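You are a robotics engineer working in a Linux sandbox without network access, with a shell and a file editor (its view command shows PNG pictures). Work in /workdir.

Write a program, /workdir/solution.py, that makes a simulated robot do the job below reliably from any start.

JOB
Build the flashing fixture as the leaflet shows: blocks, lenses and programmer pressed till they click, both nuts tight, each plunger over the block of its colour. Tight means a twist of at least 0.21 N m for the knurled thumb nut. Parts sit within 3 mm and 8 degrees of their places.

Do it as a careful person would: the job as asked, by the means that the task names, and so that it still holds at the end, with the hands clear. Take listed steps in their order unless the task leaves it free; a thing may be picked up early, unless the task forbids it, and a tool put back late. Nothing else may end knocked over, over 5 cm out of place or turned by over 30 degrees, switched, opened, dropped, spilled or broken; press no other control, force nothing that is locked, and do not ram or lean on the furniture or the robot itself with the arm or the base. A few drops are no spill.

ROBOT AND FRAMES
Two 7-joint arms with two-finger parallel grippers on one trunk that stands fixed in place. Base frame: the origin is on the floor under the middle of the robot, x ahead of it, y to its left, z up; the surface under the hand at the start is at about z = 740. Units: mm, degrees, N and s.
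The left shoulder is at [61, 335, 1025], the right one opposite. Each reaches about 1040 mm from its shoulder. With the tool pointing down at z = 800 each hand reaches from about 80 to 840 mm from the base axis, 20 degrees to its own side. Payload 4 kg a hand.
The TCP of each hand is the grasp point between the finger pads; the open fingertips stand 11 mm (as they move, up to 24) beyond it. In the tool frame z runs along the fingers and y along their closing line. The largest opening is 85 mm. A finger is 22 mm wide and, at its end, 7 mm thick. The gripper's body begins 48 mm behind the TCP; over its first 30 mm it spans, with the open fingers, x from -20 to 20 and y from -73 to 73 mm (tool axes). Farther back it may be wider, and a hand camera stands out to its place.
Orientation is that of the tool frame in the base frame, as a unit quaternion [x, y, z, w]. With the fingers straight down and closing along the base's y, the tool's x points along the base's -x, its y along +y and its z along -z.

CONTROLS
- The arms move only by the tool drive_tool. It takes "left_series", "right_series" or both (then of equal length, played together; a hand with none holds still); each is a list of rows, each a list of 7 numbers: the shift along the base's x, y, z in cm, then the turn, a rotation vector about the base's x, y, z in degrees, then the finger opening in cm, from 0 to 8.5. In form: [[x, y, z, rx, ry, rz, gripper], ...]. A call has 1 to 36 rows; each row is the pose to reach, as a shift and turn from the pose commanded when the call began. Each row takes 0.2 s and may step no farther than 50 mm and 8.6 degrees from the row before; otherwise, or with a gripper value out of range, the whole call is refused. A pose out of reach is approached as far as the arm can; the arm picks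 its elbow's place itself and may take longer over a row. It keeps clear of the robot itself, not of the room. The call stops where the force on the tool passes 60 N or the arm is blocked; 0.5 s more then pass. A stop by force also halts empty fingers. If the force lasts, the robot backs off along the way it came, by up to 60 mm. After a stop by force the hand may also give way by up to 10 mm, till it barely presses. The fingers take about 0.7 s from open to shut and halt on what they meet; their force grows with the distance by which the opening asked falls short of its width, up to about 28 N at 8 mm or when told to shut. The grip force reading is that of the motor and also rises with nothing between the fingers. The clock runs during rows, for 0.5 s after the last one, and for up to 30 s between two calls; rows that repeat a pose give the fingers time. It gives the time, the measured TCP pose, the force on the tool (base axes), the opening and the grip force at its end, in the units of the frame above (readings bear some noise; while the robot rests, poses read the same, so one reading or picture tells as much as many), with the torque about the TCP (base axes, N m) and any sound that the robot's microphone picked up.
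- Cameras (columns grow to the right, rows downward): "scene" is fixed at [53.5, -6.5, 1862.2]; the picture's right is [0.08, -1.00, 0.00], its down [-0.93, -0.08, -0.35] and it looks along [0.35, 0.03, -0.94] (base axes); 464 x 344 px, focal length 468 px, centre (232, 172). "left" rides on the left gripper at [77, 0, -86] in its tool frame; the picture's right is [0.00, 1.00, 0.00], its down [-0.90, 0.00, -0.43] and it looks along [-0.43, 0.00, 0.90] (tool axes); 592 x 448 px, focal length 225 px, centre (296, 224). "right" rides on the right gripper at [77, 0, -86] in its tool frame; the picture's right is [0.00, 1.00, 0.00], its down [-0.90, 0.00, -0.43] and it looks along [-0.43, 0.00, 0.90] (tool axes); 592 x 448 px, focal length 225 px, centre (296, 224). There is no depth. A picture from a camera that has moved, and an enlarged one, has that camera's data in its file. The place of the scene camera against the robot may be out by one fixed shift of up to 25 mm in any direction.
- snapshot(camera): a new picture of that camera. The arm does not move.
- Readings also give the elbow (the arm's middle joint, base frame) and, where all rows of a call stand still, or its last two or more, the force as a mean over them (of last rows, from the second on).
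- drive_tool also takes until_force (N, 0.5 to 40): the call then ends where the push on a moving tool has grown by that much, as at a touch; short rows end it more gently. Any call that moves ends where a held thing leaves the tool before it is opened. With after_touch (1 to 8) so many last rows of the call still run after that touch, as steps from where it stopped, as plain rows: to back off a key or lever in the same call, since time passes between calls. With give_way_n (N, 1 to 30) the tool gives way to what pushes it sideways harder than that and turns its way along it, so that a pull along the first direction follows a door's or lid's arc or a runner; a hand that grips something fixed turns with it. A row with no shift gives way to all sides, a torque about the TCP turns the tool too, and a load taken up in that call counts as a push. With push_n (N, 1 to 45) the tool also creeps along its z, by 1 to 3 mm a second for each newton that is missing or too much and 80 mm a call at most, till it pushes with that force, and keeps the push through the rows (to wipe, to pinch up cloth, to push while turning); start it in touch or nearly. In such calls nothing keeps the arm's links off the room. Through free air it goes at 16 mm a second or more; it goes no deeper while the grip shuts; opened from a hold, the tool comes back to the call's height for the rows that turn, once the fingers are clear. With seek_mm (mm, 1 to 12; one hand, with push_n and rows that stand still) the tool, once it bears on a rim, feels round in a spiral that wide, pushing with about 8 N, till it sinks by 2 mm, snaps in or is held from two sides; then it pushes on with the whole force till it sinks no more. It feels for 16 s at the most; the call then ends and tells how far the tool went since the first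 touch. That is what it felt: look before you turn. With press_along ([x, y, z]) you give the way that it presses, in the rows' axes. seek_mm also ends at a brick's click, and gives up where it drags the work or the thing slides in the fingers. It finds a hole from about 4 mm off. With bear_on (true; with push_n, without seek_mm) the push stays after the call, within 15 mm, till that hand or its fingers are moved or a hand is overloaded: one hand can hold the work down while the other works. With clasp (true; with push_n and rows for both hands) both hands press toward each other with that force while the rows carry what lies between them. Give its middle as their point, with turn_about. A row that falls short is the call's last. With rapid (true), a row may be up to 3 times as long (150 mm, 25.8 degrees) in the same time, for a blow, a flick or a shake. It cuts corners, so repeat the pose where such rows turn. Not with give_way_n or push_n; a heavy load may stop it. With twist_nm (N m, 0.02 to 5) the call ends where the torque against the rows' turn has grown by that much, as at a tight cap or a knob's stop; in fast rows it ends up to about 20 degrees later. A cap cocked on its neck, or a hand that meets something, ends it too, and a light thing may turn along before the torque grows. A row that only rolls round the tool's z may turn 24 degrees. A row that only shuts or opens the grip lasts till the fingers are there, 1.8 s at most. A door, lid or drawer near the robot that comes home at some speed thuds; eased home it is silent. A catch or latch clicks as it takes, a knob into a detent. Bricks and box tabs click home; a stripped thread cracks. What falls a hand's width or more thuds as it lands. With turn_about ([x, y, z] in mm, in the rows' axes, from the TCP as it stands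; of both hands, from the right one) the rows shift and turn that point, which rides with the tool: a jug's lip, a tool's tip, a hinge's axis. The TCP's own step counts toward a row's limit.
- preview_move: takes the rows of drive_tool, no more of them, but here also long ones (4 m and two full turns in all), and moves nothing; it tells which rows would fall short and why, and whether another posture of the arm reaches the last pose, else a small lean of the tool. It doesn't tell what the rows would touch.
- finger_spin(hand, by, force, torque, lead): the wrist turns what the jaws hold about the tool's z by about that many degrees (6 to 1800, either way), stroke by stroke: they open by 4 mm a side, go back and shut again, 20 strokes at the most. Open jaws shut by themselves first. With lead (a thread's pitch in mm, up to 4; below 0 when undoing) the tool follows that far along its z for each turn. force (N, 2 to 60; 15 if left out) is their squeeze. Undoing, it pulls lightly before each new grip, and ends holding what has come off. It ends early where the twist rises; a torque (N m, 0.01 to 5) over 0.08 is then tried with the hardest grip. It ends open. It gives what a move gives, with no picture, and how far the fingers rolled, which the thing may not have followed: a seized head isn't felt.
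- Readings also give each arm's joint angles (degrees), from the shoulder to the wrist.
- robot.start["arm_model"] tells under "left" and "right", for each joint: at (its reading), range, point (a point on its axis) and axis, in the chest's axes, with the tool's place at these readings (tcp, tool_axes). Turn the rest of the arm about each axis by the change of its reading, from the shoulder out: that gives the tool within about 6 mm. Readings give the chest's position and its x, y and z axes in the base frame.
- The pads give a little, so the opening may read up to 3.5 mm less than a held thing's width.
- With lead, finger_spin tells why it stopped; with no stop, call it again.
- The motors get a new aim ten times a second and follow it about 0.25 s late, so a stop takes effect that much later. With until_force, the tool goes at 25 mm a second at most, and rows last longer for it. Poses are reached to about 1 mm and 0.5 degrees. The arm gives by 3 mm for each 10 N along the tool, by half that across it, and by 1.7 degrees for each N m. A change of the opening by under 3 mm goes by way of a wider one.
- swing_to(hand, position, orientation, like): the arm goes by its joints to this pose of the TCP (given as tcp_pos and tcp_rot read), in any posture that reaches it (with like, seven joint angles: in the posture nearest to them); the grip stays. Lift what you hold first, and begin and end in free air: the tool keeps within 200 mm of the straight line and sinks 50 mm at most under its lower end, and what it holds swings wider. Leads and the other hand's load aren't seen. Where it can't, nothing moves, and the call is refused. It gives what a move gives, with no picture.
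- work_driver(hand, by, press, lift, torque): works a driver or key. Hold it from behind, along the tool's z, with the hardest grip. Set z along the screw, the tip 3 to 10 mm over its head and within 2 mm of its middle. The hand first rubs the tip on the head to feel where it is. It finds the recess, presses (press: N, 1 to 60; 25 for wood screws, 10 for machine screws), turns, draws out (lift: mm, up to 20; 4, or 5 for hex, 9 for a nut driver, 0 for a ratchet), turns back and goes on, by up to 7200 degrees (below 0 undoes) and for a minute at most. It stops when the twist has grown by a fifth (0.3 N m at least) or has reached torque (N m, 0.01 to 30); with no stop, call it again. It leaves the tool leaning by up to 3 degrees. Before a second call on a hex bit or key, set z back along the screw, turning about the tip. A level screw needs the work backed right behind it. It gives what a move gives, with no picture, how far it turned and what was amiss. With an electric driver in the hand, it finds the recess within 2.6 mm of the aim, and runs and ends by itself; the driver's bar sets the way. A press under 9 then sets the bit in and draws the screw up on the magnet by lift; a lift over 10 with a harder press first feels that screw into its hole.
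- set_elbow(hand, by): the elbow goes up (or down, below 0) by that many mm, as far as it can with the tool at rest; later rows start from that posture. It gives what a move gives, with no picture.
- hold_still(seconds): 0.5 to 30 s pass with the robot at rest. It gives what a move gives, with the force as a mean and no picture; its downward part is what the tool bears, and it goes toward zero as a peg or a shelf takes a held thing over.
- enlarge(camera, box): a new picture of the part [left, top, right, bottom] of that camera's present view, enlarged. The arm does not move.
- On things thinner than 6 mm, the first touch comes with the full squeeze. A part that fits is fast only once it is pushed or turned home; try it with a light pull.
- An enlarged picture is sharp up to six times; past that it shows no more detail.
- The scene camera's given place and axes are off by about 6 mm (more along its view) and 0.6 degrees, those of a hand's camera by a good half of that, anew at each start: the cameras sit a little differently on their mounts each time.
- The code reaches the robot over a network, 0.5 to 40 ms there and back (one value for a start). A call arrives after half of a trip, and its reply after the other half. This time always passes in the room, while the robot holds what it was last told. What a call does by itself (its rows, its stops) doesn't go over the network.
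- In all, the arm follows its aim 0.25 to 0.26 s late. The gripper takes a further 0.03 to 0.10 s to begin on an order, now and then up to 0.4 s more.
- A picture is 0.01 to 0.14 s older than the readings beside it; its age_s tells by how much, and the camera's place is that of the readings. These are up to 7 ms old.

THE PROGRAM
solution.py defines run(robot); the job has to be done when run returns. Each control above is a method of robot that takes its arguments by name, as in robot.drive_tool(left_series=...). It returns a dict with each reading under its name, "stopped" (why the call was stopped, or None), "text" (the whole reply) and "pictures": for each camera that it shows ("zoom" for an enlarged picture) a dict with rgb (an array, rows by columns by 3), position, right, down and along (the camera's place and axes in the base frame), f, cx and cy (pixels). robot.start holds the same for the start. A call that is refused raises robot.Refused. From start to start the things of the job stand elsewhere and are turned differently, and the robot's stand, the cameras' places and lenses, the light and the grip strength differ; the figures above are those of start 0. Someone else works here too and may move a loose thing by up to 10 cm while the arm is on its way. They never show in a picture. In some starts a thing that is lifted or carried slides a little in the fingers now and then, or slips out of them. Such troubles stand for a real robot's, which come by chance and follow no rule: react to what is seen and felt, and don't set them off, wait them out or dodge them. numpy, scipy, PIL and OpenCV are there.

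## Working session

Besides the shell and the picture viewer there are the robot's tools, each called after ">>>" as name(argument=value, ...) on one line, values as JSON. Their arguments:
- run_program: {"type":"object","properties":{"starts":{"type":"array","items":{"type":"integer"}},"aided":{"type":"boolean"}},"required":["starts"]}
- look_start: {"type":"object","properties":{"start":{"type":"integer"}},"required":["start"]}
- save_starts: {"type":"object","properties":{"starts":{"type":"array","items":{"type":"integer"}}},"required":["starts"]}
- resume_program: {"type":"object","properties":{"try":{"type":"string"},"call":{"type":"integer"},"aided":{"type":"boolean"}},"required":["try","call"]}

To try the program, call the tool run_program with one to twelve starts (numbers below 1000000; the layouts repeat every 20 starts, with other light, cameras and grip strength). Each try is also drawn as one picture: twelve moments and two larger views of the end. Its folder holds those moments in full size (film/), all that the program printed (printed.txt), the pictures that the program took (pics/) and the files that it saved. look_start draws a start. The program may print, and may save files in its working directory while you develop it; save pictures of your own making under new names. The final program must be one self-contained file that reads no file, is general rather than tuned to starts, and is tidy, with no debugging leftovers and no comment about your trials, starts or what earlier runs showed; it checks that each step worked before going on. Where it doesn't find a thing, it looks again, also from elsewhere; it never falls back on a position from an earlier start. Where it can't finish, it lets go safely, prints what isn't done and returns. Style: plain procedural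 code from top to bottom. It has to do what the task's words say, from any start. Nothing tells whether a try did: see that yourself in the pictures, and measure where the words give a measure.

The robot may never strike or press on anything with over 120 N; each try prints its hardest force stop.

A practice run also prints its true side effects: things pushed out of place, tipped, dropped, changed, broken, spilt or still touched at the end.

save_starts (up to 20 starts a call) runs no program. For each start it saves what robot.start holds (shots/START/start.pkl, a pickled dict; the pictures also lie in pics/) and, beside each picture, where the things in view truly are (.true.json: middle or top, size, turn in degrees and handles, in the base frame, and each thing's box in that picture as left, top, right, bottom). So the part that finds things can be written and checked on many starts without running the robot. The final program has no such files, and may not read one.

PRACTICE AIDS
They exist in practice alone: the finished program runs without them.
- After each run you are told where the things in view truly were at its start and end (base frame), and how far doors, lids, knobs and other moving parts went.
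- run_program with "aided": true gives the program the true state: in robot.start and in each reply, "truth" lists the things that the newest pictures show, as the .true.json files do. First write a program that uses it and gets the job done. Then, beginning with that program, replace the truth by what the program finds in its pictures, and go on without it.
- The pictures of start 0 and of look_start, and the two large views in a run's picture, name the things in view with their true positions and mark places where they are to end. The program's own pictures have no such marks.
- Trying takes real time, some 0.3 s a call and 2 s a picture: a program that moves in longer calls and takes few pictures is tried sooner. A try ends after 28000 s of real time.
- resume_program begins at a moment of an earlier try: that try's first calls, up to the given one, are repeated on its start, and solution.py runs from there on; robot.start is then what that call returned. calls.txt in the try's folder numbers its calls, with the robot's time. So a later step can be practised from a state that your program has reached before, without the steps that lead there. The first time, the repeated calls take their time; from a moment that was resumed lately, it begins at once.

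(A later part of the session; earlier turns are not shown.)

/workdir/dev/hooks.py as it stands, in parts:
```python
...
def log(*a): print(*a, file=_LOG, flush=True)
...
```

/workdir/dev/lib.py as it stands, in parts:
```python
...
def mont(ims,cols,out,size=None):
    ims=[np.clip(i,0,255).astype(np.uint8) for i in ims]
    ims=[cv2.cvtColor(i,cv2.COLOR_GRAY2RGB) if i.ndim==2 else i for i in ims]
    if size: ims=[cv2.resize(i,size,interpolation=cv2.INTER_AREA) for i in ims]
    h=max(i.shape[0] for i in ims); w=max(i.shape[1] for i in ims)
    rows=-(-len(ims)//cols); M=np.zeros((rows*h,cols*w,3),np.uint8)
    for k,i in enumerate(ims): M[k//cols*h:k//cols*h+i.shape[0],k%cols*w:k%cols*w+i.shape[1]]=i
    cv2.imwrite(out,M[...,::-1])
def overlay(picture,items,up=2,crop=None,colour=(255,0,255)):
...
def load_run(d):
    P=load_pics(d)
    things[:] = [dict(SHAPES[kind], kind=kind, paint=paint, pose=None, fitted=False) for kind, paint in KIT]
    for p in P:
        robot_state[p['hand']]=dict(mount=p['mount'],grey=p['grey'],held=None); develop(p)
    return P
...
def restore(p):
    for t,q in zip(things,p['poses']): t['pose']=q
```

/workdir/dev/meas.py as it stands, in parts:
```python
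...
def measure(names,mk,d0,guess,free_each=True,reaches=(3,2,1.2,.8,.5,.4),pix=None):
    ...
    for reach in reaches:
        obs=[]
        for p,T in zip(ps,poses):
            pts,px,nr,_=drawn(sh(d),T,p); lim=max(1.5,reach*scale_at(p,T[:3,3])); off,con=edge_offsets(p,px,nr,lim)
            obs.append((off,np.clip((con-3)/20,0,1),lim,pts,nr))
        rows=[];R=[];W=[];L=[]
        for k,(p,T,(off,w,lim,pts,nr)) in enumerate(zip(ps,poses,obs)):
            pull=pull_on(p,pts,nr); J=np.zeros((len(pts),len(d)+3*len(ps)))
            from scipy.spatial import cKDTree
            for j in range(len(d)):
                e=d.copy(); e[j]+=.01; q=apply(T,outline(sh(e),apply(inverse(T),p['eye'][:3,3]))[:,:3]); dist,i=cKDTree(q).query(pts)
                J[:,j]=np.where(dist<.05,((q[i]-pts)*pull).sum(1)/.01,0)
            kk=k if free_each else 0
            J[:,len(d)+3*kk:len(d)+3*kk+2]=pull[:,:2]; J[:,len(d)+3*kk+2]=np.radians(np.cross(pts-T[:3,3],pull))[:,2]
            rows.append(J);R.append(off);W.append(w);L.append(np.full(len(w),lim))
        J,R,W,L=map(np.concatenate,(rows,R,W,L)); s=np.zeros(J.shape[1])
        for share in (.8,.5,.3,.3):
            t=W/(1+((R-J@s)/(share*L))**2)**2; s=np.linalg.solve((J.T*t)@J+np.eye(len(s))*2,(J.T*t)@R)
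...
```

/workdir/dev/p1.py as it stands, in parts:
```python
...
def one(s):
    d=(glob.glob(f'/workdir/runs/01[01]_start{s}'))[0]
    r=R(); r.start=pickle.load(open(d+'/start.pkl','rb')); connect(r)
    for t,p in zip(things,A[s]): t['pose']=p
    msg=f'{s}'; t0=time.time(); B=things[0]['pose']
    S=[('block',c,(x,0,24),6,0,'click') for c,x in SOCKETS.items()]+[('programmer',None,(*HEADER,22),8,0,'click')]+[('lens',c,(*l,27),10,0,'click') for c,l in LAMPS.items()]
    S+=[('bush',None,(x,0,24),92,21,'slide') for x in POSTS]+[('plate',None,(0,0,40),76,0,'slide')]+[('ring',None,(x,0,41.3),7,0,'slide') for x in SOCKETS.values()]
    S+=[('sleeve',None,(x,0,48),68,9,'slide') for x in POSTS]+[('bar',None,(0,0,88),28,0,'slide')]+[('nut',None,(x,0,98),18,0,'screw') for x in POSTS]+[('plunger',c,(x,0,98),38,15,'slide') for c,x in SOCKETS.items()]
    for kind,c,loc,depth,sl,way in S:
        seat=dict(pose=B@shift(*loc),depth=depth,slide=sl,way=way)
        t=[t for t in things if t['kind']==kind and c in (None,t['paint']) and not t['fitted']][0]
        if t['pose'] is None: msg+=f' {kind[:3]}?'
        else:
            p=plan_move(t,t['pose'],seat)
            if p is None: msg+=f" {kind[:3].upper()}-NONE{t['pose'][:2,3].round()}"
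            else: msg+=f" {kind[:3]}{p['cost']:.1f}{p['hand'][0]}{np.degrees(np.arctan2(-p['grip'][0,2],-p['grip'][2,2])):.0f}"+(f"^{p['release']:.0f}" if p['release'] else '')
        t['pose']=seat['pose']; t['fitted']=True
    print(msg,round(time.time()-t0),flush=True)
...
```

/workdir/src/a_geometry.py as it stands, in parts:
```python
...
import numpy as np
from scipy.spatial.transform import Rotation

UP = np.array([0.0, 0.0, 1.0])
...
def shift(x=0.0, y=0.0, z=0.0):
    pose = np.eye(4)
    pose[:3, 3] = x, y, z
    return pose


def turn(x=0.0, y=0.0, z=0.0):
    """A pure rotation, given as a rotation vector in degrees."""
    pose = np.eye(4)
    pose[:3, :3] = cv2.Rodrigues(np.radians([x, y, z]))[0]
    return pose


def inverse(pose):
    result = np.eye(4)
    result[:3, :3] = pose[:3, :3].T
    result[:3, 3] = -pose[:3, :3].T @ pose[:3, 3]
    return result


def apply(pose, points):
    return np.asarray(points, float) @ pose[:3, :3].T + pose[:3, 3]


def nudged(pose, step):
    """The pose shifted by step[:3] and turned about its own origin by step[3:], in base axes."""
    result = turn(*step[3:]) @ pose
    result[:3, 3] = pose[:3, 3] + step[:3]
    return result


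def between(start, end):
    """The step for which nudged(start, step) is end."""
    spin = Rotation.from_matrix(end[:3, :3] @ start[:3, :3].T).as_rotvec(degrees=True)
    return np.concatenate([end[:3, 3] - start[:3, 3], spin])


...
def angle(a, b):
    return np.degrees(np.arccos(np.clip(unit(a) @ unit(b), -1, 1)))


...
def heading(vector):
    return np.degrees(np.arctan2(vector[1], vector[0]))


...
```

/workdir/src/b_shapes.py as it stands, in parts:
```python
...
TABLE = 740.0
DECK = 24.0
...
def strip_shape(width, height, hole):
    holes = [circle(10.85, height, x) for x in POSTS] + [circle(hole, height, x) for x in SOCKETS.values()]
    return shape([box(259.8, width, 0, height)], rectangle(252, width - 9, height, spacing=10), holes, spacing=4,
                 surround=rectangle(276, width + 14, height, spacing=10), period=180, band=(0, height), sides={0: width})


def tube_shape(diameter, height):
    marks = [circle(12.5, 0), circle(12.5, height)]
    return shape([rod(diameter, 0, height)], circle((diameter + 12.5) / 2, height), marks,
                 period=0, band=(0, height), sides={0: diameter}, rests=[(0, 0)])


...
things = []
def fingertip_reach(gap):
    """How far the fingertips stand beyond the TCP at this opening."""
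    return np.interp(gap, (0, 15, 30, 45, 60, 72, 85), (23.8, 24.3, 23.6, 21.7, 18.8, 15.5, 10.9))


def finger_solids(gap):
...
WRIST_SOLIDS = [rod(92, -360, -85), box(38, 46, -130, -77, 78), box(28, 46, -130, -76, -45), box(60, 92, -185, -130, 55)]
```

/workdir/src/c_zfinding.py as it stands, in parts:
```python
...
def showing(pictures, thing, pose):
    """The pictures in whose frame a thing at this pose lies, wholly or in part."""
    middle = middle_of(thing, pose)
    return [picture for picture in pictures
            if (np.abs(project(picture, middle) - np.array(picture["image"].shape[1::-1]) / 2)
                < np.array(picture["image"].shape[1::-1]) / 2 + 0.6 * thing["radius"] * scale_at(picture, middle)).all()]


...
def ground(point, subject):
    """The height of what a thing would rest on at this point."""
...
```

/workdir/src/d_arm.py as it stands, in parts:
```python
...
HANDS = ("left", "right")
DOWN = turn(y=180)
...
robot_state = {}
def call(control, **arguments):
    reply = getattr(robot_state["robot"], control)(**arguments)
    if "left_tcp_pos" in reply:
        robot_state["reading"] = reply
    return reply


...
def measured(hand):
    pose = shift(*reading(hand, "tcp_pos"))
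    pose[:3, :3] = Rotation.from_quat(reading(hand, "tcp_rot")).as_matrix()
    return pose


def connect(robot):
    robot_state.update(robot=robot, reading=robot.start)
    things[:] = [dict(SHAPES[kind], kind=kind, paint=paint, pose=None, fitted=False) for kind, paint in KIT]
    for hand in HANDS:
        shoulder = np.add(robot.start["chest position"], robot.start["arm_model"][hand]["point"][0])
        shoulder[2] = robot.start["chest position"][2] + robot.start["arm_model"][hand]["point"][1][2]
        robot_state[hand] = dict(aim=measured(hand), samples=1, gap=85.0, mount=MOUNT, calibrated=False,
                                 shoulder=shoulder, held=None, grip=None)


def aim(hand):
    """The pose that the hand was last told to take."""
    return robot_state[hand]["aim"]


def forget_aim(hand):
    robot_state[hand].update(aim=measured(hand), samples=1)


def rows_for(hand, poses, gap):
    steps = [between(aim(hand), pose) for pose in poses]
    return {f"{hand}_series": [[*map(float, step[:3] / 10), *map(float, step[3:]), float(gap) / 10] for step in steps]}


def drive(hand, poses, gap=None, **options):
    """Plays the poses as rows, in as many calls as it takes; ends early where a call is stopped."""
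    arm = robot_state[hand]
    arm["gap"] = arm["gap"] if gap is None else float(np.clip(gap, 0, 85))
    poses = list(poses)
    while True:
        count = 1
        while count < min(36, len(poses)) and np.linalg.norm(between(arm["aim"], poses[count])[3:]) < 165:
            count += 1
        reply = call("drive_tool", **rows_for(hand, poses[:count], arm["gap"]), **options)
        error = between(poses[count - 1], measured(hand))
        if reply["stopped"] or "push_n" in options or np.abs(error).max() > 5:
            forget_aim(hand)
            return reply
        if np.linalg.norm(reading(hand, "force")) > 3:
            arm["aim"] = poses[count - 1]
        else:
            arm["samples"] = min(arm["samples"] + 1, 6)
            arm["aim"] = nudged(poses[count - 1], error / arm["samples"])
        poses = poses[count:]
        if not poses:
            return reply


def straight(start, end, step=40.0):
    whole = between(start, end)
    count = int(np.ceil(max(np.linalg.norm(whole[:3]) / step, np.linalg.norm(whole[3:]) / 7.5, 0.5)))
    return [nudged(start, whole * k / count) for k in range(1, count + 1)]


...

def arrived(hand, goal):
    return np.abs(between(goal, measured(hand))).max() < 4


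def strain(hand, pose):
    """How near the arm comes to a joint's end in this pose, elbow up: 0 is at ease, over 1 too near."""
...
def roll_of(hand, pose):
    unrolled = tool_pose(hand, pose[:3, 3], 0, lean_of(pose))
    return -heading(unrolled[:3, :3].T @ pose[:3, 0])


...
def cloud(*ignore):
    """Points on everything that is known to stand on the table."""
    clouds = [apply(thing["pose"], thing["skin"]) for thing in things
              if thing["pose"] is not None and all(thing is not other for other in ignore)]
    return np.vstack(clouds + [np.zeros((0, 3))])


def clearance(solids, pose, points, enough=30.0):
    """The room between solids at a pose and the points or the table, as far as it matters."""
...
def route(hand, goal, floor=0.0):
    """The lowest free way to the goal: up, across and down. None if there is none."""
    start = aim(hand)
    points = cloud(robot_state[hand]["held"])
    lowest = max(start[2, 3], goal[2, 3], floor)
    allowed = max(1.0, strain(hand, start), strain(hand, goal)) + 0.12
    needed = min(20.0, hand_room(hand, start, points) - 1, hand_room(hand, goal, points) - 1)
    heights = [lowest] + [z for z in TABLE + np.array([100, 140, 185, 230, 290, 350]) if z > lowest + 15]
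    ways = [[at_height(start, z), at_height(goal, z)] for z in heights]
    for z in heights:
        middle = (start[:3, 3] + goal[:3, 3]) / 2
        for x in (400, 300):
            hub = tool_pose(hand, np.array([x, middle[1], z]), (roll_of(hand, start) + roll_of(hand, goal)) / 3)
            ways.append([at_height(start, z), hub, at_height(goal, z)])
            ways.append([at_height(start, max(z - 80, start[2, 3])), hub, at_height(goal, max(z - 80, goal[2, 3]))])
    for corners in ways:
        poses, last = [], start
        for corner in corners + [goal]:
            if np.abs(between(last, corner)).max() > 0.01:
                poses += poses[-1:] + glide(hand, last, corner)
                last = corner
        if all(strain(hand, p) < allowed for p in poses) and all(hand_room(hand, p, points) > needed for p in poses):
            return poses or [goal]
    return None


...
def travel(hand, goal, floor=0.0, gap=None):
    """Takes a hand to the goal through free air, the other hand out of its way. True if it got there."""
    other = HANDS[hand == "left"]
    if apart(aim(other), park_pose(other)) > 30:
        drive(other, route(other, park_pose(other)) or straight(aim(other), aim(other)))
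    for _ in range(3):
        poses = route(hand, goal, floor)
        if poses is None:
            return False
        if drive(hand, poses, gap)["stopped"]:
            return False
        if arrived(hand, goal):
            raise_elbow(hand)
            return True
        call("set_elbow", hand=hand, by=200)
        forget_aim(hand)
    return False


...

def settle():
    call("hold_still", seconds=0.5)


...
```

```bash
cd /workdir; for s in 3 5 19; do echo == $s; grep -E "^(JOB|PICK|HAND|BASE|short|push|END|FAIL|NOPLAN)|push_n|until_force': [36]" runs/013_start$s/log.txt | sed -E "s/np.float64//; s/([0-9]\.[0-9]{2})[0-9]+/\1/g; s/ j\[[^]]*\]//; s/'(left|right)_series'/n/; s/the force on the tool.*//" | cut -c1-200 | grep -v "push [34]0\|push_n': [34]0"; done
```

```text
== 3
JOB 0 block right 1.92 0.0 [ 0.    0.   31.88]
PICK block [ 0.76  0.08 -0.15  0.9  -0.8  -1.59] 0.99 T[0.4 0.4 0.5] yaw 75.8/166.0 tilt 0.0/0
HAND block [-1.34 -0.31  0.99 -0.26 -0.91 -0.13] (0.78, (0.75)) T[ 0.4 -0.1 -0.5] yaw -90.1/-90.0 tilt 0.2/0 T[ 0.1 -1.2 -1.5] yaw -89.9/-90.0 tilt 0.9/0
BASE [-0.66  0.02 -0.01 -0.02  0.01 -0.1 ] (0.90, (0.53)) T[-0.3  0.6 -0.1] yaw -90.1/-90.0 tilt 0.0/0
  #17 34.0 [36] drive {n: 9, 'until_force': 6} [489.9, 93.5, 797.8] F[0.5, 0.2, -1.0] g24.5/36.6
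short 0.60 [-1.   -1.03  0.6 ]
  #18 35.5 [39] drive {n: 5, 'push_n': 10} [490.1, 93.5, 796.3] F[-1.3, -4.1, 10.8] g24.5/36.6 heard: snap
push 10 [-0.7  -1.32 -0.89]
  #19 37.0 [42] drive {n: 5, 'push_n': 20} [490.1, 93.6, 796.2] F[-4.4, -8.0, 19.4] g24.5/36.9
push 20 [-0.7  -1.22 -0.99]
  #22 41.6 [49] drive {n: 5, 'until_force': 3} [490.2, 94.1, 793.9] F[-5.5, -7.5, 22.7] g24.5/36.9
END [-0.69  0.3   0.39 -0.24 -0.15 -0.16] 0.97 T[ 0.4 -0.4  0.4] yaw -90.0/-90.0 tilt 0.0/0
JOB 1 block left 2.07 0.0 [ 0.    0.   31.88]
PICK block [-0.2  -0.38 -0.09 -0.25 -0.3  -1.81] 0.99 None
HAND block [-0.43  0.09  0.51  0.21 -0.31 -0.07] (0.81, (1.0)) None None
BASE [-0.33 -0.6  -0.07  0.01  0.01  0.1 ] (0.77, (0.67)) T[ 0.1 -0.1 -0.2] yaw -89.9/-90.0 tilt 0.0/0
  #42 77.7 [89] drive {n: 10, 'until_force': 6} [493.5, 32.1, 800.8] F[0.4, 0.9, 0.1] g24.1/36.7 stopped in row 9 (left hand): 
short 5.64 [3.39 1.39 5.64]
  #43 79.2 [91] drive {n: 5, 'push_n': 10} [493.9, 31.7, 800.5] F[-1.6, 0.8, 8.8] g24.1/36.7
push 10 [3.91 0.93 5.34]
  #44 80.8 [93] drive {n: 5, 'push_n': 20} [494.7, 31.1, 800.5] F[-2.7, 2.2, 18.9] g24.1/37.0
push 20 [4.9  0.33 5.35]
  #47 85.3 [99] drive {n: 5, 'until_force': 3} [495.5, 30.0, 796.3] F[-4.4, 0.6, 19.5] g24.1/36.5
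END [ 1.63 -0.38  0.17  0.22  0.3  -0.02] 0.61 None
JOB 3 programmer left 1.10 0.0 [ 0.    0.   34.27]
PICK programmer [-0.34 -0.9   0.78 -1.56  0.08  0.53] 0.86 None
HAND programmer [ 1.63  0.27 -0.66  0.21  1.13  0.24] (0.82, (1.0)) None None
BASE [-0.47 -0.47 -0.09 -0.01 -0.01  0.1 ] (0.77, (0.40)) T[-0.1  0.1 -0.2] yaw -89.9/-90.0 tilt 0.0/0
  #63 106.6 [123] drive {n: 10, 'until_force': 6} [444.7, -54.4, 801.9] F[-0.3, -0.2, 0.1] g13.9/37.3 stopped in row 7 (left hand): 
short 8.46 [0.02 0.52 9.46]
  #64 108.2 [126] drive {n: 5, 'push_n': 10} [444.5, -55.0, 801.6] F[-2.2, 2.8, 9.4] g13.9/36.8
push 10 [-0.14 -0.04  9.16]
  #65 109.8 [128] drive {n: 5, 'push_n': 20} [444.0, -56.7, 795.8] F[-2.3, -0.6, 8.4] g13.9/36.8 heard: snap
push 20 [-0.64 -2.34  3.38]
  #68 114.4 [136] drive {n: 5, 'until_force': 3} [444.0, -56.7, 795.0] F[-6.5, 2.9, 22.4] g13.9/36.6
END [-0.55 -0.52  2.63 -0.1   0.12  0.39] 0.95 None
JOB 4 lens right 2.58 0.0 [ 0.    0.   27.25]
PICK lens [-0.25 -0.31  0.48 -0.08 -0.65 -0.17] 0.99 None
HAND lens [ 0.08 -0.13 -0.03  0.07  0.92 -0.  ] (0.93, (1.0)) None None
BASE [-0.23  0.14 -0.03 -0.03  0.02 -0.09] (0.93, (0.65)) T[ 0.2  0.7 -0.1] yaw -90.1/-90.0 tilt 0.0/0
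  #85 148.3 [176] drive {n: 11, 'until_force': 6} [445.8, 55.5, 796.2] F[0.6, 0.1, -0.5] g15.8/36.1
short -1.98 [-0.37 -0.78  1.01]
  #86 149.8 [180] drive {n: 5, 'push_n': 10} [445.7, 55.8, 795.1] F[-1.6, -1.3, 10.0] g15.8/36.8 heard: snap
push 10 [-0.39 -0.39 -0.08]
  #87 151.3 [183] drive {n: 5, 'push_n': 20} [445.7, 55.8, 795.0] F[-3.2, -3.1, 19.9] g15.8/36.8
push 20 [-0.33 -0.37 -0.18]
  #90 155.9 [193] drive {n: 5, 'until_force': 3} [446.5, 56.6, 790.3] F[-2.5, -4.0, 23.2] g15.8/36.4
END [-0.42 -0.14  1.45 -0.26 -0.18 -0.  ] 0.94 None
== 5
JOB 0 block left 2.06 0.0 [ 0.    0.   31.88]
PICK block [ 0.05 -0.78 -0.38  0.4   1.21  1.82] 0.99 T[ 0.1 -0.2  1.2] yaw 46.8/47.0 tilt 0.0/0
HAND block [-0.15  0.62  0.98  0.19 -0.48 -0.04] (0.90, (0.84)) T[-0.3  0.   0.8] yaw 89.9/0.0 tilt 0.1/0 T[-1.   0.1 -0.2] yaw 89.9/0.0 tilt 0.5/0
BASE [-0.28 -1.1  -0.02  0.01  0.01  0.08] (0.86, (0.55)) T[-0.5 -0.4  0.1] yaw -89.9/-90.0 tilt 0.0/0
  #16 30.4 [32] drive {n: 9, 'until_force': 6} [490.2, 193.1, 797.2] F[0.3, -0.2, 1.5] g23.8/24.5
short 0.54 [-0.27 -0.4   0.54]
  #17 31.9 [34] drive {n: 5, 'push_n': 10} [490.2, 192.8, 796.4] F[-5.0, 0.2, 11.8] g23.8/24.9 heard: snap
push 10 [-0.18 -0.42 -0.26]
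  #18 33.4 [36] drive {n: 5, 'push_n': 20} [490.2, 192.8, 796.3] F[-6.3, 1.8, 19.6] g23.8/24.9
push 20 [-0.18 -0.51 -0.36]
  #21 37.9 [43] drive {n: 5, 'until_force': 3} [490.1, 192.5, 793.9] F[-7.6, 0.6, 19.0] g23.8/24.7
END [ 0.1  -0.69  1.9   0.4   0.05 -0.02] 0.98 T[-0.3  0.7 -1.3] yaw 90.1/0.0 tilt 0.0/0
JOB 2 block right 1.95 0.0 [ 0.    0.   31.88]
PICK block [-0.11 -0.18 -0.52 -0.26 -0.04 -1.25] 0.99 None
HAND block [-0.4  -0.73  0.53 -0.14 -0.63 -0.39] (0.92, (0.84)) None None
BASE [-0.09 -0.01  0.11  0.    0.01 -0.29] (0.90, (0.53)) T[-0.3  0.7  0.3] yaw -90.2/-90.0 tilt 0.0/0
  #39 70.7 [82] drive {n: 9, 'until_force': 6} [490.2, 68.1, 798.4] F[-0.6, 0.2, 1.1] g23.8/24.8
short 0.82 [-0.48 -0.5   0.83]
  #40 72.2 [84] drive {n: 5, 'push_n': 10} [490.0, 68.0, 797.2] F[-1.8, -3.8, 10.7] g23.8/24.6 heard: snap
push 10 [-0.54 -0.65 -0.38]
  #41 73.7 [86] drive {n: 5, 'push_n': 20} [490.0, 67.9, 797.1] F[-5.3, -7.4, 20.3] g23.8/25.2
push 20 [-0.54 -0.66 -0.48]
  #44 78.2 [94] drive {n: 5, 'until_force': 3} [489.9, 69.0, 794.0] F[-7.0, -7.0, 24.7] g23.8/25.0
END [-0.66 -0.13  0.55 -0.04 -0.1  -0.1 ] 0.97 None
JOB 3 programmer left 4.21 0.0 [-7.12  0.   32.83]
PICK programmer [ 2.95  8.23  0.02  0.02  3.48 -1.82] 0.49 None
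HAND programmer [ 0.41 -0.01  0.02 -0.04  1.26  0.04] (0.07, (0.51)) None None
BASE [ 0.11 -0.68  0.07  0.03  0.06  0.09] (0.93, (0.68)) T[-0.  -0.   0.2] yaw -89.8/-90.0 tilt 0.1/0
  #61 112.4 [130] drive {n: 11, 'until_force': 6} [437.8, 44.5, 796.4] F[0.7, -0.5, 3.8] g0.0/15.0
short 1.41 [ 0.78 -0.13  2.44]
  #62 113.9 [132] drive {n: 5, 'push_n': 10} [437.9, 44.4, 796.4] F[-2.7, 0.9, 8.2] g0.0/15.0
push 10 [ 0.82 -0.17  2.43]
  #63 115.4 [134] drive {n: 5, 'push_n': 20} [437.9, 44.5, 796.3] F[-6.7, 2.8, 17.0] g0.0/14.8
push 20 [ 0.75 -0.13  2.32]
  #66 119.7 [140] drive {n: 5, 'until_force': 3} [437.9, 44.8, 796.3] F[-3.7, 0.6, 4.0] g0.0/15.2 stopped in row 4 (left hand): 
END [ 0.95  0.43 -2.82 -0.19 -0.88  0.38] 0.0 None
JOB 5 lens right 2.46 0.0 [ 0.    0.   25.75]
PICK lens [-0.55  0.12 -0.05  0.33 -0.17 -0.  ] 0.98 None
HAND lens [-0.55 -0.7   0.15 -0.14  0.56  0.  ] (0.98, (0.82)) None None
BASE [-0.74 -0.26 -0.08 -0.01  0.05 -0.31] (0.82, (0.40)) T[-0.9  0.4  0.1] yaw -90.2/-90.0 tilt 0.1/0
  #83 151.2 [178] drive {n: 11, 'until_force': 6} [446.0, 217.4, 796.4] F[-1.1, 1.2, 0.0] g16.0/25.1
short 0.19 [-0.1  -0.24  3.2 ]
  #84 152.7 [181] drive {n: 5, 'push_n': 10} [445.9, 217.8, 793.2] F[-2.7, -2.1, 10.0] g16.0/24.8 heard: snap
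push 10 [-0.11  0.21 -0.  ]
  #85 154.2 [183] drive {n: 5, 'push_n': 20} [446.6, 218.8, 789.2] F[-3.6, -3.7, 16.8] g16.0/25.1
push 20 [ 0.63  1.35 -3.99]
  #88 158.8 [192] drive {n: 5, 'until_force': 3} [446.6, 218.8, 789.1] F[-6.4, -8.0, 26.7] g15.9/24.9
END [-0.42  0.18  0.48 -0.14 -0.1  -0.  ] 0.95 None
== 19
JOB 6 bush left 2.36 15.0 [ 0.    0.   28.47]
PICK bush [ 0.6   0.4   0.21  0.43 -0.46  0.01] 0.93 T[-0.3 -0.8 -0.1] yaw 0.0/-37.0 tilt 0.0/0
HAND bush [ 0.04  0.31  0.12  0.38 -0.18  0.  ] (0.92, (1.0)) T[-0.1  0.4  0.3] yaw 153.7/-92.0 tilt 0.2/0 T[-0.2  0.1  0.2] yaw 153.7/-92.0 tilt 0.2/0
BASE [-0.52  0.4   0.12  0.   -0.    0.15] (0.87, (0.89)) T[-0.   0.2  0.1] yaw -89.8/-90.0 tilt 0.0/0
  #17 57.1 [74] drive {n: 10, 'until_force': 6} [440.4, 145.3, 877.0] F[0.5, 0.4, -1.2] g22.1/23.8
short -0.02 [ 0.52 -0.11 84.97]
short 0.67 [-0.77  0.01 15.68]
END [-0.86  0.02  0.32 -0.02  0.08 -0.  ] 0.95 T[ 0.3 -0.3 -0.1] yaw 153.3/-97.0 tilt 0.0/0
JOB 12 sleeve left 0.79 0.0 [ 0.    0.   45.07]
PICK sleeve [-0.95  0.55 -0.15  0.1   0.2   0.  ] 0.87 T[-0.6  0.   0.2] yaw 0.0/-96.0 tilt 0.0/0
HAND sleeve [-0.04  0.39  0.29 -0.05 -0.01 -0.  ] (0.86, (0.89)) T[-0.9  0.4  0.5] yaw 153.5/-110.0 tilt 0.2/0 T[-1.1  0.1  0.2] yaw 153.5/-110.0 tilt 0.2/0
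BASE [-0.61  0.31  0.11  0.   -0.01  0.15] (0.87, (0.89)) T[-0.1  0.1  0.1] yaw -89.8/-90.0 tilt 0.0/0
  #34 79.8 [102] drive {n: 10, 'until_force': 6} [440.5, 144.6, 892.8] F[0.4, -0.5, 1.3] g19.5/24.4
short -0.71 [-0.44 -0.3  60.29]
short -0.61 [-0.13  0.11 -1.62]
END [ 0.33 -0.17 -4.27 -0.29 -0.49 -0.  ] 0.76 T[ 0.3 -0.2  7.9] yaw 153.3/-106.0 tilt 0.0/0
JOB 13 sleeve left 0.97 0.0 [ 0.    0.   45.07]
PICK sleeve [-0.58  0.71  0.41  0.38 -0.24  0.  ] 0.82 T[-0.7 -0.3  0.4] yaw 0.0/-59.0 tilt 0.0/0
HAND sleeve [ 0.    0.76  0.29 -0.79  0.09 -0.  ] (0.86, (1.0)) T[-0.9  0.7  0.1] yaw 138.2/-98.0 tilt 0.3/1 T[-1.2  0.3 -0.1] yaw 138.2/-98.0 tilt 1.0/1
BASE [-1.31  0.04  0.04 -0.02 -0.    0.09] (0.85, (0.63)) T[-0.8 -0.2 -0. ] yaw -89.8/-90.0 tilt 0.0/0
  #51 103.0 [131] drive {n: 10, 'until_force': 6} [441.1, -86.1, 895.6] F[-0.9, 0.1, 0.7] g20.1/23.1
short -0.15 [ 0.22 -0.71 60.84]
short -0.15 [-0.98  0.29 -1.16]
END [-0.94  0.12 -1.62  0.16  0.32 -0.  ] 0.21 T[ 0.7 -0.2 24. ] yaw 138.3/-92.0 tilt 0.0/0
```

```bash
cd /workdir; cat > dev/v1.py <<'EOF'
exec(open('/workdir/dev/lib.py').read())
ims=[]
for a in sys.argv[1:]:
    d,ids=a.split(':'); P=load_run(glob.glob(f'runs/{d}')[0])
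    for i in ids.split(','):
        p=P[int(i)-1]; restore(p); robot_state[p['hand']]['mount']=p['mount']
        items=[(things[p['held']],p['tool']@p['grip'])] if p['held'] is not None else [(t,t['pose']) for t in things if t['pose'] is not None and len(showing([p],t,t['pose']))]
        ims.append(overlay(p,items,1))
mont(ims,3,'a.png',(444,336))
EOF
python3 dev/v1.py 013_start3:2,4,10,12,14,16 013_start19:2,4,6
```

```text
(no output)
```

View /workdir/a.png

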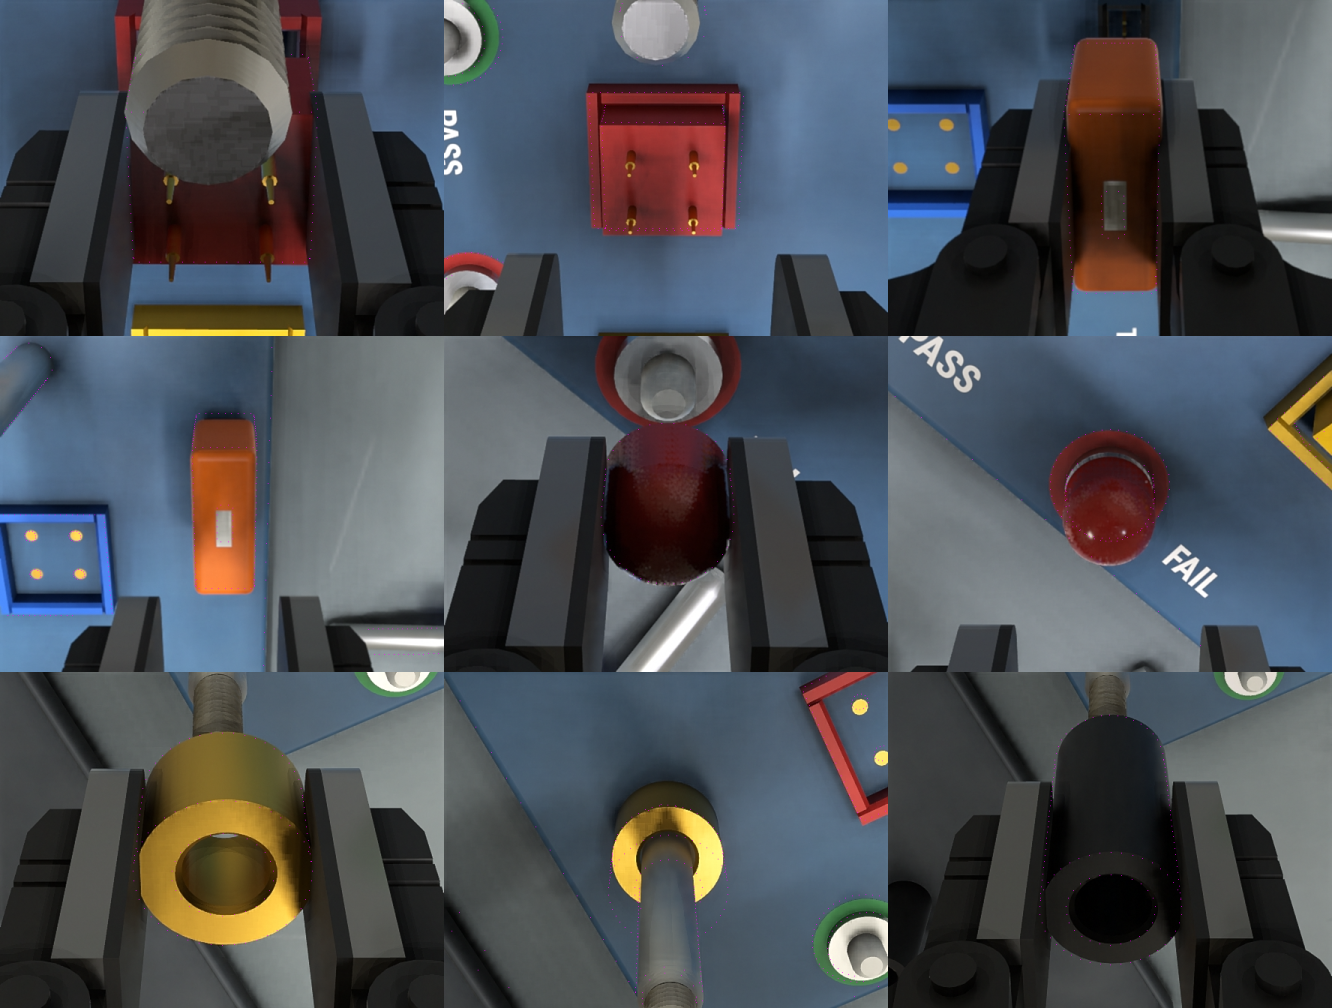

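```bash
cd /workdir
python3 - <<'EOF'
s=open('src/d_arm.py').read()
a=s.index('def forget_aim'); b=s.index('def rows_for')
s=s[:a]+'''def forget_aim(hand):
    robot_state[hand].update(aim=measured(hand), samples=0)


def note_pose(hand):
    """Refines what is known of the aim by the pose of a hand that rests in free air."""
    arm = robot_state[hand]
    arm["samples"] = min(arm["samples"] + 1, 4)
    arm["aim"] = nudged(arm["aim"], between(arm["aim"], measured(hand)) / arm["samples"])


'''+s[b:]
a=s.index('        error = between(poses[count - 1]'); b=s.index('def straight')
s=s[:a]+'''        arm["aim"], poses = poses[count - 1], poses[count:]
        if reply["stopped"] or "out of reach" in reply["text"] or not arrived(hand, arm["aim"], 15):
            forget_aim(hand)
            return reply
        if not poses:
            return reply


'''+s[b:]
s=s.replace('''def arrived(hand, goal):
    return np.abs(between(goal, measured(hand))).max() < 4''','''def arrived(hand, goal, within):
    return np.abs(between(goal, measured(hand))).max() < within''')
s=s.replace("        if arrived(hand, goal):","        if arrived(hand, goal, 8):")
s=s.replace('''def settle():
    call("hold_still", seconds=0.5)''','''def settle(hand):
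    call("hold_still", seconds=0.5)
    log("  settle", hand, between(aim(hand), measured(hand)), robot_state[hand]["samples"]) #DEV
    note_pose(hand)''')
s=s.replace("            settle()\n","            settle(hand)\n")
s=s.replace("            return poses or [goal]","            return poses + [goal]")
s=s.replace('''        robot_state["reading"] = reply
''','''        robot_state["reading"] = reply
        robot_state["heard"] += str(reply.get("heard", ""))
''').replace("robot_state.update(robot=robot, reading=robot.start)",'robot_state.update(robot=robot, reading=robot.start, heard="")')
open('src/d_arm.py','w').write(s)
EOF
cat > src/e_planning.py <<'EOF'


# ---------------------------------------------------------------- planning how to take and set a part

HOVER = 65.0


def twins(thing, pose):
    """The poses in which a thing is just as it is in this one."""
    if not thing["period"]:
        pose = pose @ turn(z=heading(pose[2, :2]))
    poses = [pose @ turn(z=yaw) for yaw in range(0, 360, thing["period"] or 15)]
    if thing.get("flips") and angle(pose[:3, 2], UP) > 30:
        poses += [twin @ shift(z=2 * thing["middle"][2]) @ turn(x=180) for twin in poses]
    return poses


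def grips(thing):
    """Ways to hold a thing, sorted by the tool's slant to it.

    Each is a cost, the thing's pose in the tool's frame, and its width between the fingers.
    """
    low, high = thing["band"]
    band = np.outer(np.linspace(low, high, 41), UP)
    families = []
    for rank, (yaw, width) in enumerate(thing["sides"].items()):
        tip = fingertip_reach(width)
        for pitch in (0, *(sign * slant for slant in (12, 24, 35, 45, 55, 67, 79, 90, 112, 135) for sign in (-1, 1))):
            ways = []
            for height in np.arange(high + 2, max(low + 1, high - 14), -1.5):
                grip = inverse(shift(z=height) @ turn(z=yaw) @ DOWN @ turn(y=pitch) @ shift(z=6 - tip))
                touching = apply(grip, band)
                contact = (high - low) * ((np.abs(touching[:, 0]) < 11) & (touching[:, 2] < tip)).mean()
                if contact > 4.5:
                    ways.append((rank + 12 / contact + (high - height) / 100, grip, width))
            families += [sorted(ways, key=lambda way: way[0])] if ways else []
    return families


def effort_of(hand, pose, rise):
    """The cost of working in this pose and above it; infinite where the arm cannot."""
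    lean = angle(pose[:3, 2], -UP)
    if lean > 60 or abs(pose[2, 1]) > 0.35:
        return np.inf
    effort = max(strain(hand, pose), strain(hand, shift(z=rise) @ pose))
    return np.inf if effort > 0.97 else 2 * effort ** 3 + lean / 50 + 4 * abs(pose[2, 1]) + abs(roll_of(hand, pose)) / 300


def squeeze_of(pose, width, gap, points):
    """The cost of the lack of room for the hand in this pose, with the fingers shut on a width and opened."""
    fingers = finger_solids(width) + finger_solids(gap)[1:]
    if clearance(fingers, pose, points[0], 1.5) < 0.9 or clearance(WRIST_SOLIDS, pose, points[1], 8) < 7:
        return np.inf
    return max(0.0, 5 / max(clearance(fingers, shift(z=4.5) @ pose, points[0], 5), 0.1) - 1)


def nearby(points, pose):
    """The points that the fingers may meet at a thing in this pose, and those that the wrist may."""
    distance = np.linalg.norm(points[:, :2] - pose[:2, 3], axis=1)
    return points[distance < 125], points[(distance < 360) & (points[:, 2] > TABLE + 12)]


def stances(hand, poses, grip, rise):
    """Those of a thing's poses in which the arm can work with this grip, with their costs, cheapest first."""
    efforts = [(effort_of(hand, pose @ inverse(grip), rise), pose) for pose in poses]
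    return sorted([effort for effort in efforts if effort[0] < np.inf], key=lambda effort: effort[0])


def best_stance(efforts, grip, width, points, choices, limit):
    """The cheapest of the stances below the limit, with room for the hand.

    Each choice is a cost, a height above the pose and an opening; the last needs the least room.
    Gives the cost, the thing's pose, the height and the opening.
    """
    best = (limit, None, 0.0, 0.0)
    for effort, pose in efforts:
        for cost, height, gap in choices[::-1] if effort < best[0] else ():
            total = effort + cost + squeeze_of(shift(z=height) @ pose @ inverse(grip), width, gap, points)
            if total == np.inf:
                break
            best = (total, pose, height, gap) if total < best[0] else best
    return best


def plan_move(thing, start, seat, hands=HANDS, limit=8.0):
    """The best way for one hand to take a thing from its start to a seat, or None."""
    points = cloud(thing)
    at_start, at_seat = nearby(points, start), nearby(points, seat["pose"])
    starts, ends = twins(thing, start), twins(thing, seat["pose"])
    options = []
    for family in grips(thing):
        cost, grip, _ = family[0]
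        for hand in hands if seat["way"] != "screw" or grip[2, 2] < -0.999 else ():
            takes = stances(hand, starts, grip, HOVER)
            puts = stances(hand, ends, grip, seat["depth"] + 15) if takes else []
            if puts:
                options.append((cost + takes[0][0] + puts[0][0], hand, family, takes, puts))
    plan = None
    for _, hand, family, takes, puts in sorted(options, key=lambda option: option[0]):
        for cost, grip, width in family:
            if cost + takes[0][0] + puts[0][0] > limit - (0.5 if plan else 0):
                break
            openings = [(price, 0.0, width + extra) for price, extra in ((0, 16), (0.4, 10), (1.2, 6))]
            releases = [(height / 20, height, width + 7) for height in np.arange(0, seat["slide"] + 1, 3.0)]
            take, begin, _, gap = best_stance(takes, grip, width, at_start, openings, limit - cost - puts[0][0])
            if begin is not None:
                put, end, height, _ = best_stance(puts, grip, width, at_seat, releases, limit - cost - take)
                if end is not None:
                    limit = cost + take + put
                    plan = dict(cost=limit, hand=hand, grip=grip, width=width, gap=gap, start=begin, end=end,
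                                release=height, seat=seat)
    return plan


def free_spots(thing, count=4):
    """Roomy places on the table or the trays, within both arms' reach if it may be."""
    points = cloud(thing)
    points = points[points[:, 2] > TABLE + 5, :2]
    near = max(min(apply(other["pose"], other["skin"])[:, 0].min() for other in things[:3]) + 30, 330)
    spots = np.array([(x, y) for x in np.arange(near, 720, 20) for y in range(-400, 500, 20)])
    room = cKDTree(points).query(spots)[0] - np.linalg.norm(thing["skin"][:, :2] - thing["middle"][:2], axis=1).max()
    worth = np.minimum(room, 60) - np.linalg.norm(spots - (450, 0), axis=1) / 12 - 1000 * (room < 20)
    chosen = []
    for _ in range(count):
        best = spots[np.argmax(worth)]
        chosen += [np.array([*best, ground(np.array([*best, TABLE]), thing)])] if worth.max() > -500 else []
        worth[np.linalg.norm(spots - best, axis=1) < 110] = -1000
    return chosen


def lying(thing, spot, slant, yaw):
    """The pose in which a thing rests on a spot with this slant."""
    pose = turn(z=yaw) @ slant @ shift(*-thing["middle"])
    return shift(*spot) @ shift(z=-apply(pose, thing["skin"])[:, 2].min()) @ pose


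def plan_relay(thing, seat, limit):
    """A move to a free spot from where the thing can be taken to its seat, or None."""
    plan = None
    for spot in free_spots(thing):
        tilt = thing["rests"][0][0]
        for yaw in (0, 60, -60, 120, -120, 180) if tilt else (0,):
            pose = lying(thing, spot, turn(y=tilt), yaw + 180)
            onward = plan_move(thing, pose, seat, limit=min(limit, 7.0))
            first = onward and plan_move(thing, thing["pose"], dict(pose=pose, depth=20, slide=0, way="rest"))
            if first and (not plan or onward["cost"] + first["cost"] / 2 < plan["cost"]):
                plan = dict(first, cost=onward["cost"] + first["cost"] / 2)
        if plan:
            return plan
    return None
EOF
python3 - <<'EOF'
s=open('/workdir/src/a_geometry.py').read()
s=s.replace("from scipy.spatial.transform","from scipy.spatial import cKDTree\nfrom scipy.spatial.transform")
open('/workdir/src/a_geometry.py','w').write(s)
s=open('/workdir/src/b_shapes.py').read()
s=s.replace("period=0, band=(0, height), sides={0: diameter}, rests","period=0, flips=True, band=(0, height), sides={0: diameter}, rests")
s=s.replace("period=180, band=(0, height), sides={0: width})","period=180, band=(0, height),\n                 sides={0: width}, rests=[(0, 180)])")
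open('/workdir/src/b_shapes.py','w').write(s)
s=open('/workdir/dev/p1.py').read()
s=s.replace("""            if p is None: msg+=f" {kind[:3].upper()}-NONE{t['pose'][:2,3].round()}"
""","""            if p is None:
                p=plan_relay(t,seat,8); msg+=f" {kind[:3].upper()}-{'NONE' if p is None else 'relay%.1f'%p['cost']}{t['pose'][:2,3].round()}"
""")
open('/workdir/dev/p1.py','w').write(s)
EOF
export OMP_NUM_THREADS=1 OPENBLAS_NUM_THREADS=1; timeout 550 python3 dev/p1.py 1 3 5 6 16 19
```

```text
3 blo2.0r0 blo2.1l0 blo2.6r0 pro1.1l0 len3.2r0 len2.6r0 bus1.9l0^15 bus1.8r0^18 pla1.7l0 rin1.8r0 rin1.8r0 rin1.8r0 sle0.9l0 sle0.8l0 bar1.4l0 nut1.5r0 nut1.5r0 PLU-relay3.8[ 657. -204.] plu3.6l55^6 plu3.5l-55^6 7
1 blo2.2l0 blo2.1r0 blo4.7r12 pro1.5r0 len2.3r0 len3.1l0 bus1.8l0^18 bus1.9l0^18 pla1.8l0 rin2.2r0 rin1.9l0 rin1.7r0 sle0.8l0 sle0.8l0 bar1.5l0 nut1.3l0 nut1.3r0 PLU-relay3.8[604.  13.] plu3.3r55^6 PLU-relay4.2[309. -71.] 8
5 blo2.1l0 blo2.0r0 blo2.0r0 pro3.9l-24 len2.5r0 len2.1r0 bus2.4l0^12 bus2.1l0^12 pla1.8l0 rin1.9l0 rin1.8l0 rin1.9r0 sle1.5l12 sle0.8r0 bar1.5l0 nut1.4l0 nut1.3r0 plu3.6r-55^3 plu3.1r-55^6 PLU-relay4.0[ 278. -241.] 6
16 blo2.2l0 blo2.7l-12 blo4.0r-12 pro1.1r0 len2.3l0 len2.1l0 bus1.9l0^18 bus2.1l0^12 pla1.9l0 rin3.3l-12 rin1.8l0 rin2.0l0 sle0.8l0 sle0.8l0 bar1.6l0 NUT-relay1.9[ 516. -279.] nut1.3r0 PLU-relay4.1[ 575. -253.] PLU-relay5.5[ 666. -124.] PLU-relay3.7[ 687. -282.] 9
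6 blo2.2l0 blo2.1l0 blo2.2l0 pro1.2l0 LEN-relay3.5[ 727. -118.] len2.5l0 bus1.9l0^18 bus1.9l0^18 pla1.9l0 rin1.9l0 rin2.2l0 rin2.1r0 sle0.8l0 sle0.9l0 bar1.6l0 NUT-relay2.4[ 776. -136.] nut1.7r0 PLU-NONE[488. -12.] plu3.0r-55^6 plu3.1r-55^6 17
19 blo2.8r12 blo2.0r0 blo2.1r0 pro1.0r0 len2.1r0 len2.1l0 bus2.3l0^12 bus1.9l0^18 pla1.7l0 rin2.0r0 rin1.8r0 rin1.8r0 sle0.8l0 sle1.0l0 bar1.4l0 nut1.9r0 nut1.5l0 plu3.0r-45^6 plu4.0r-55^9 plu3.3l-45^6 5
```

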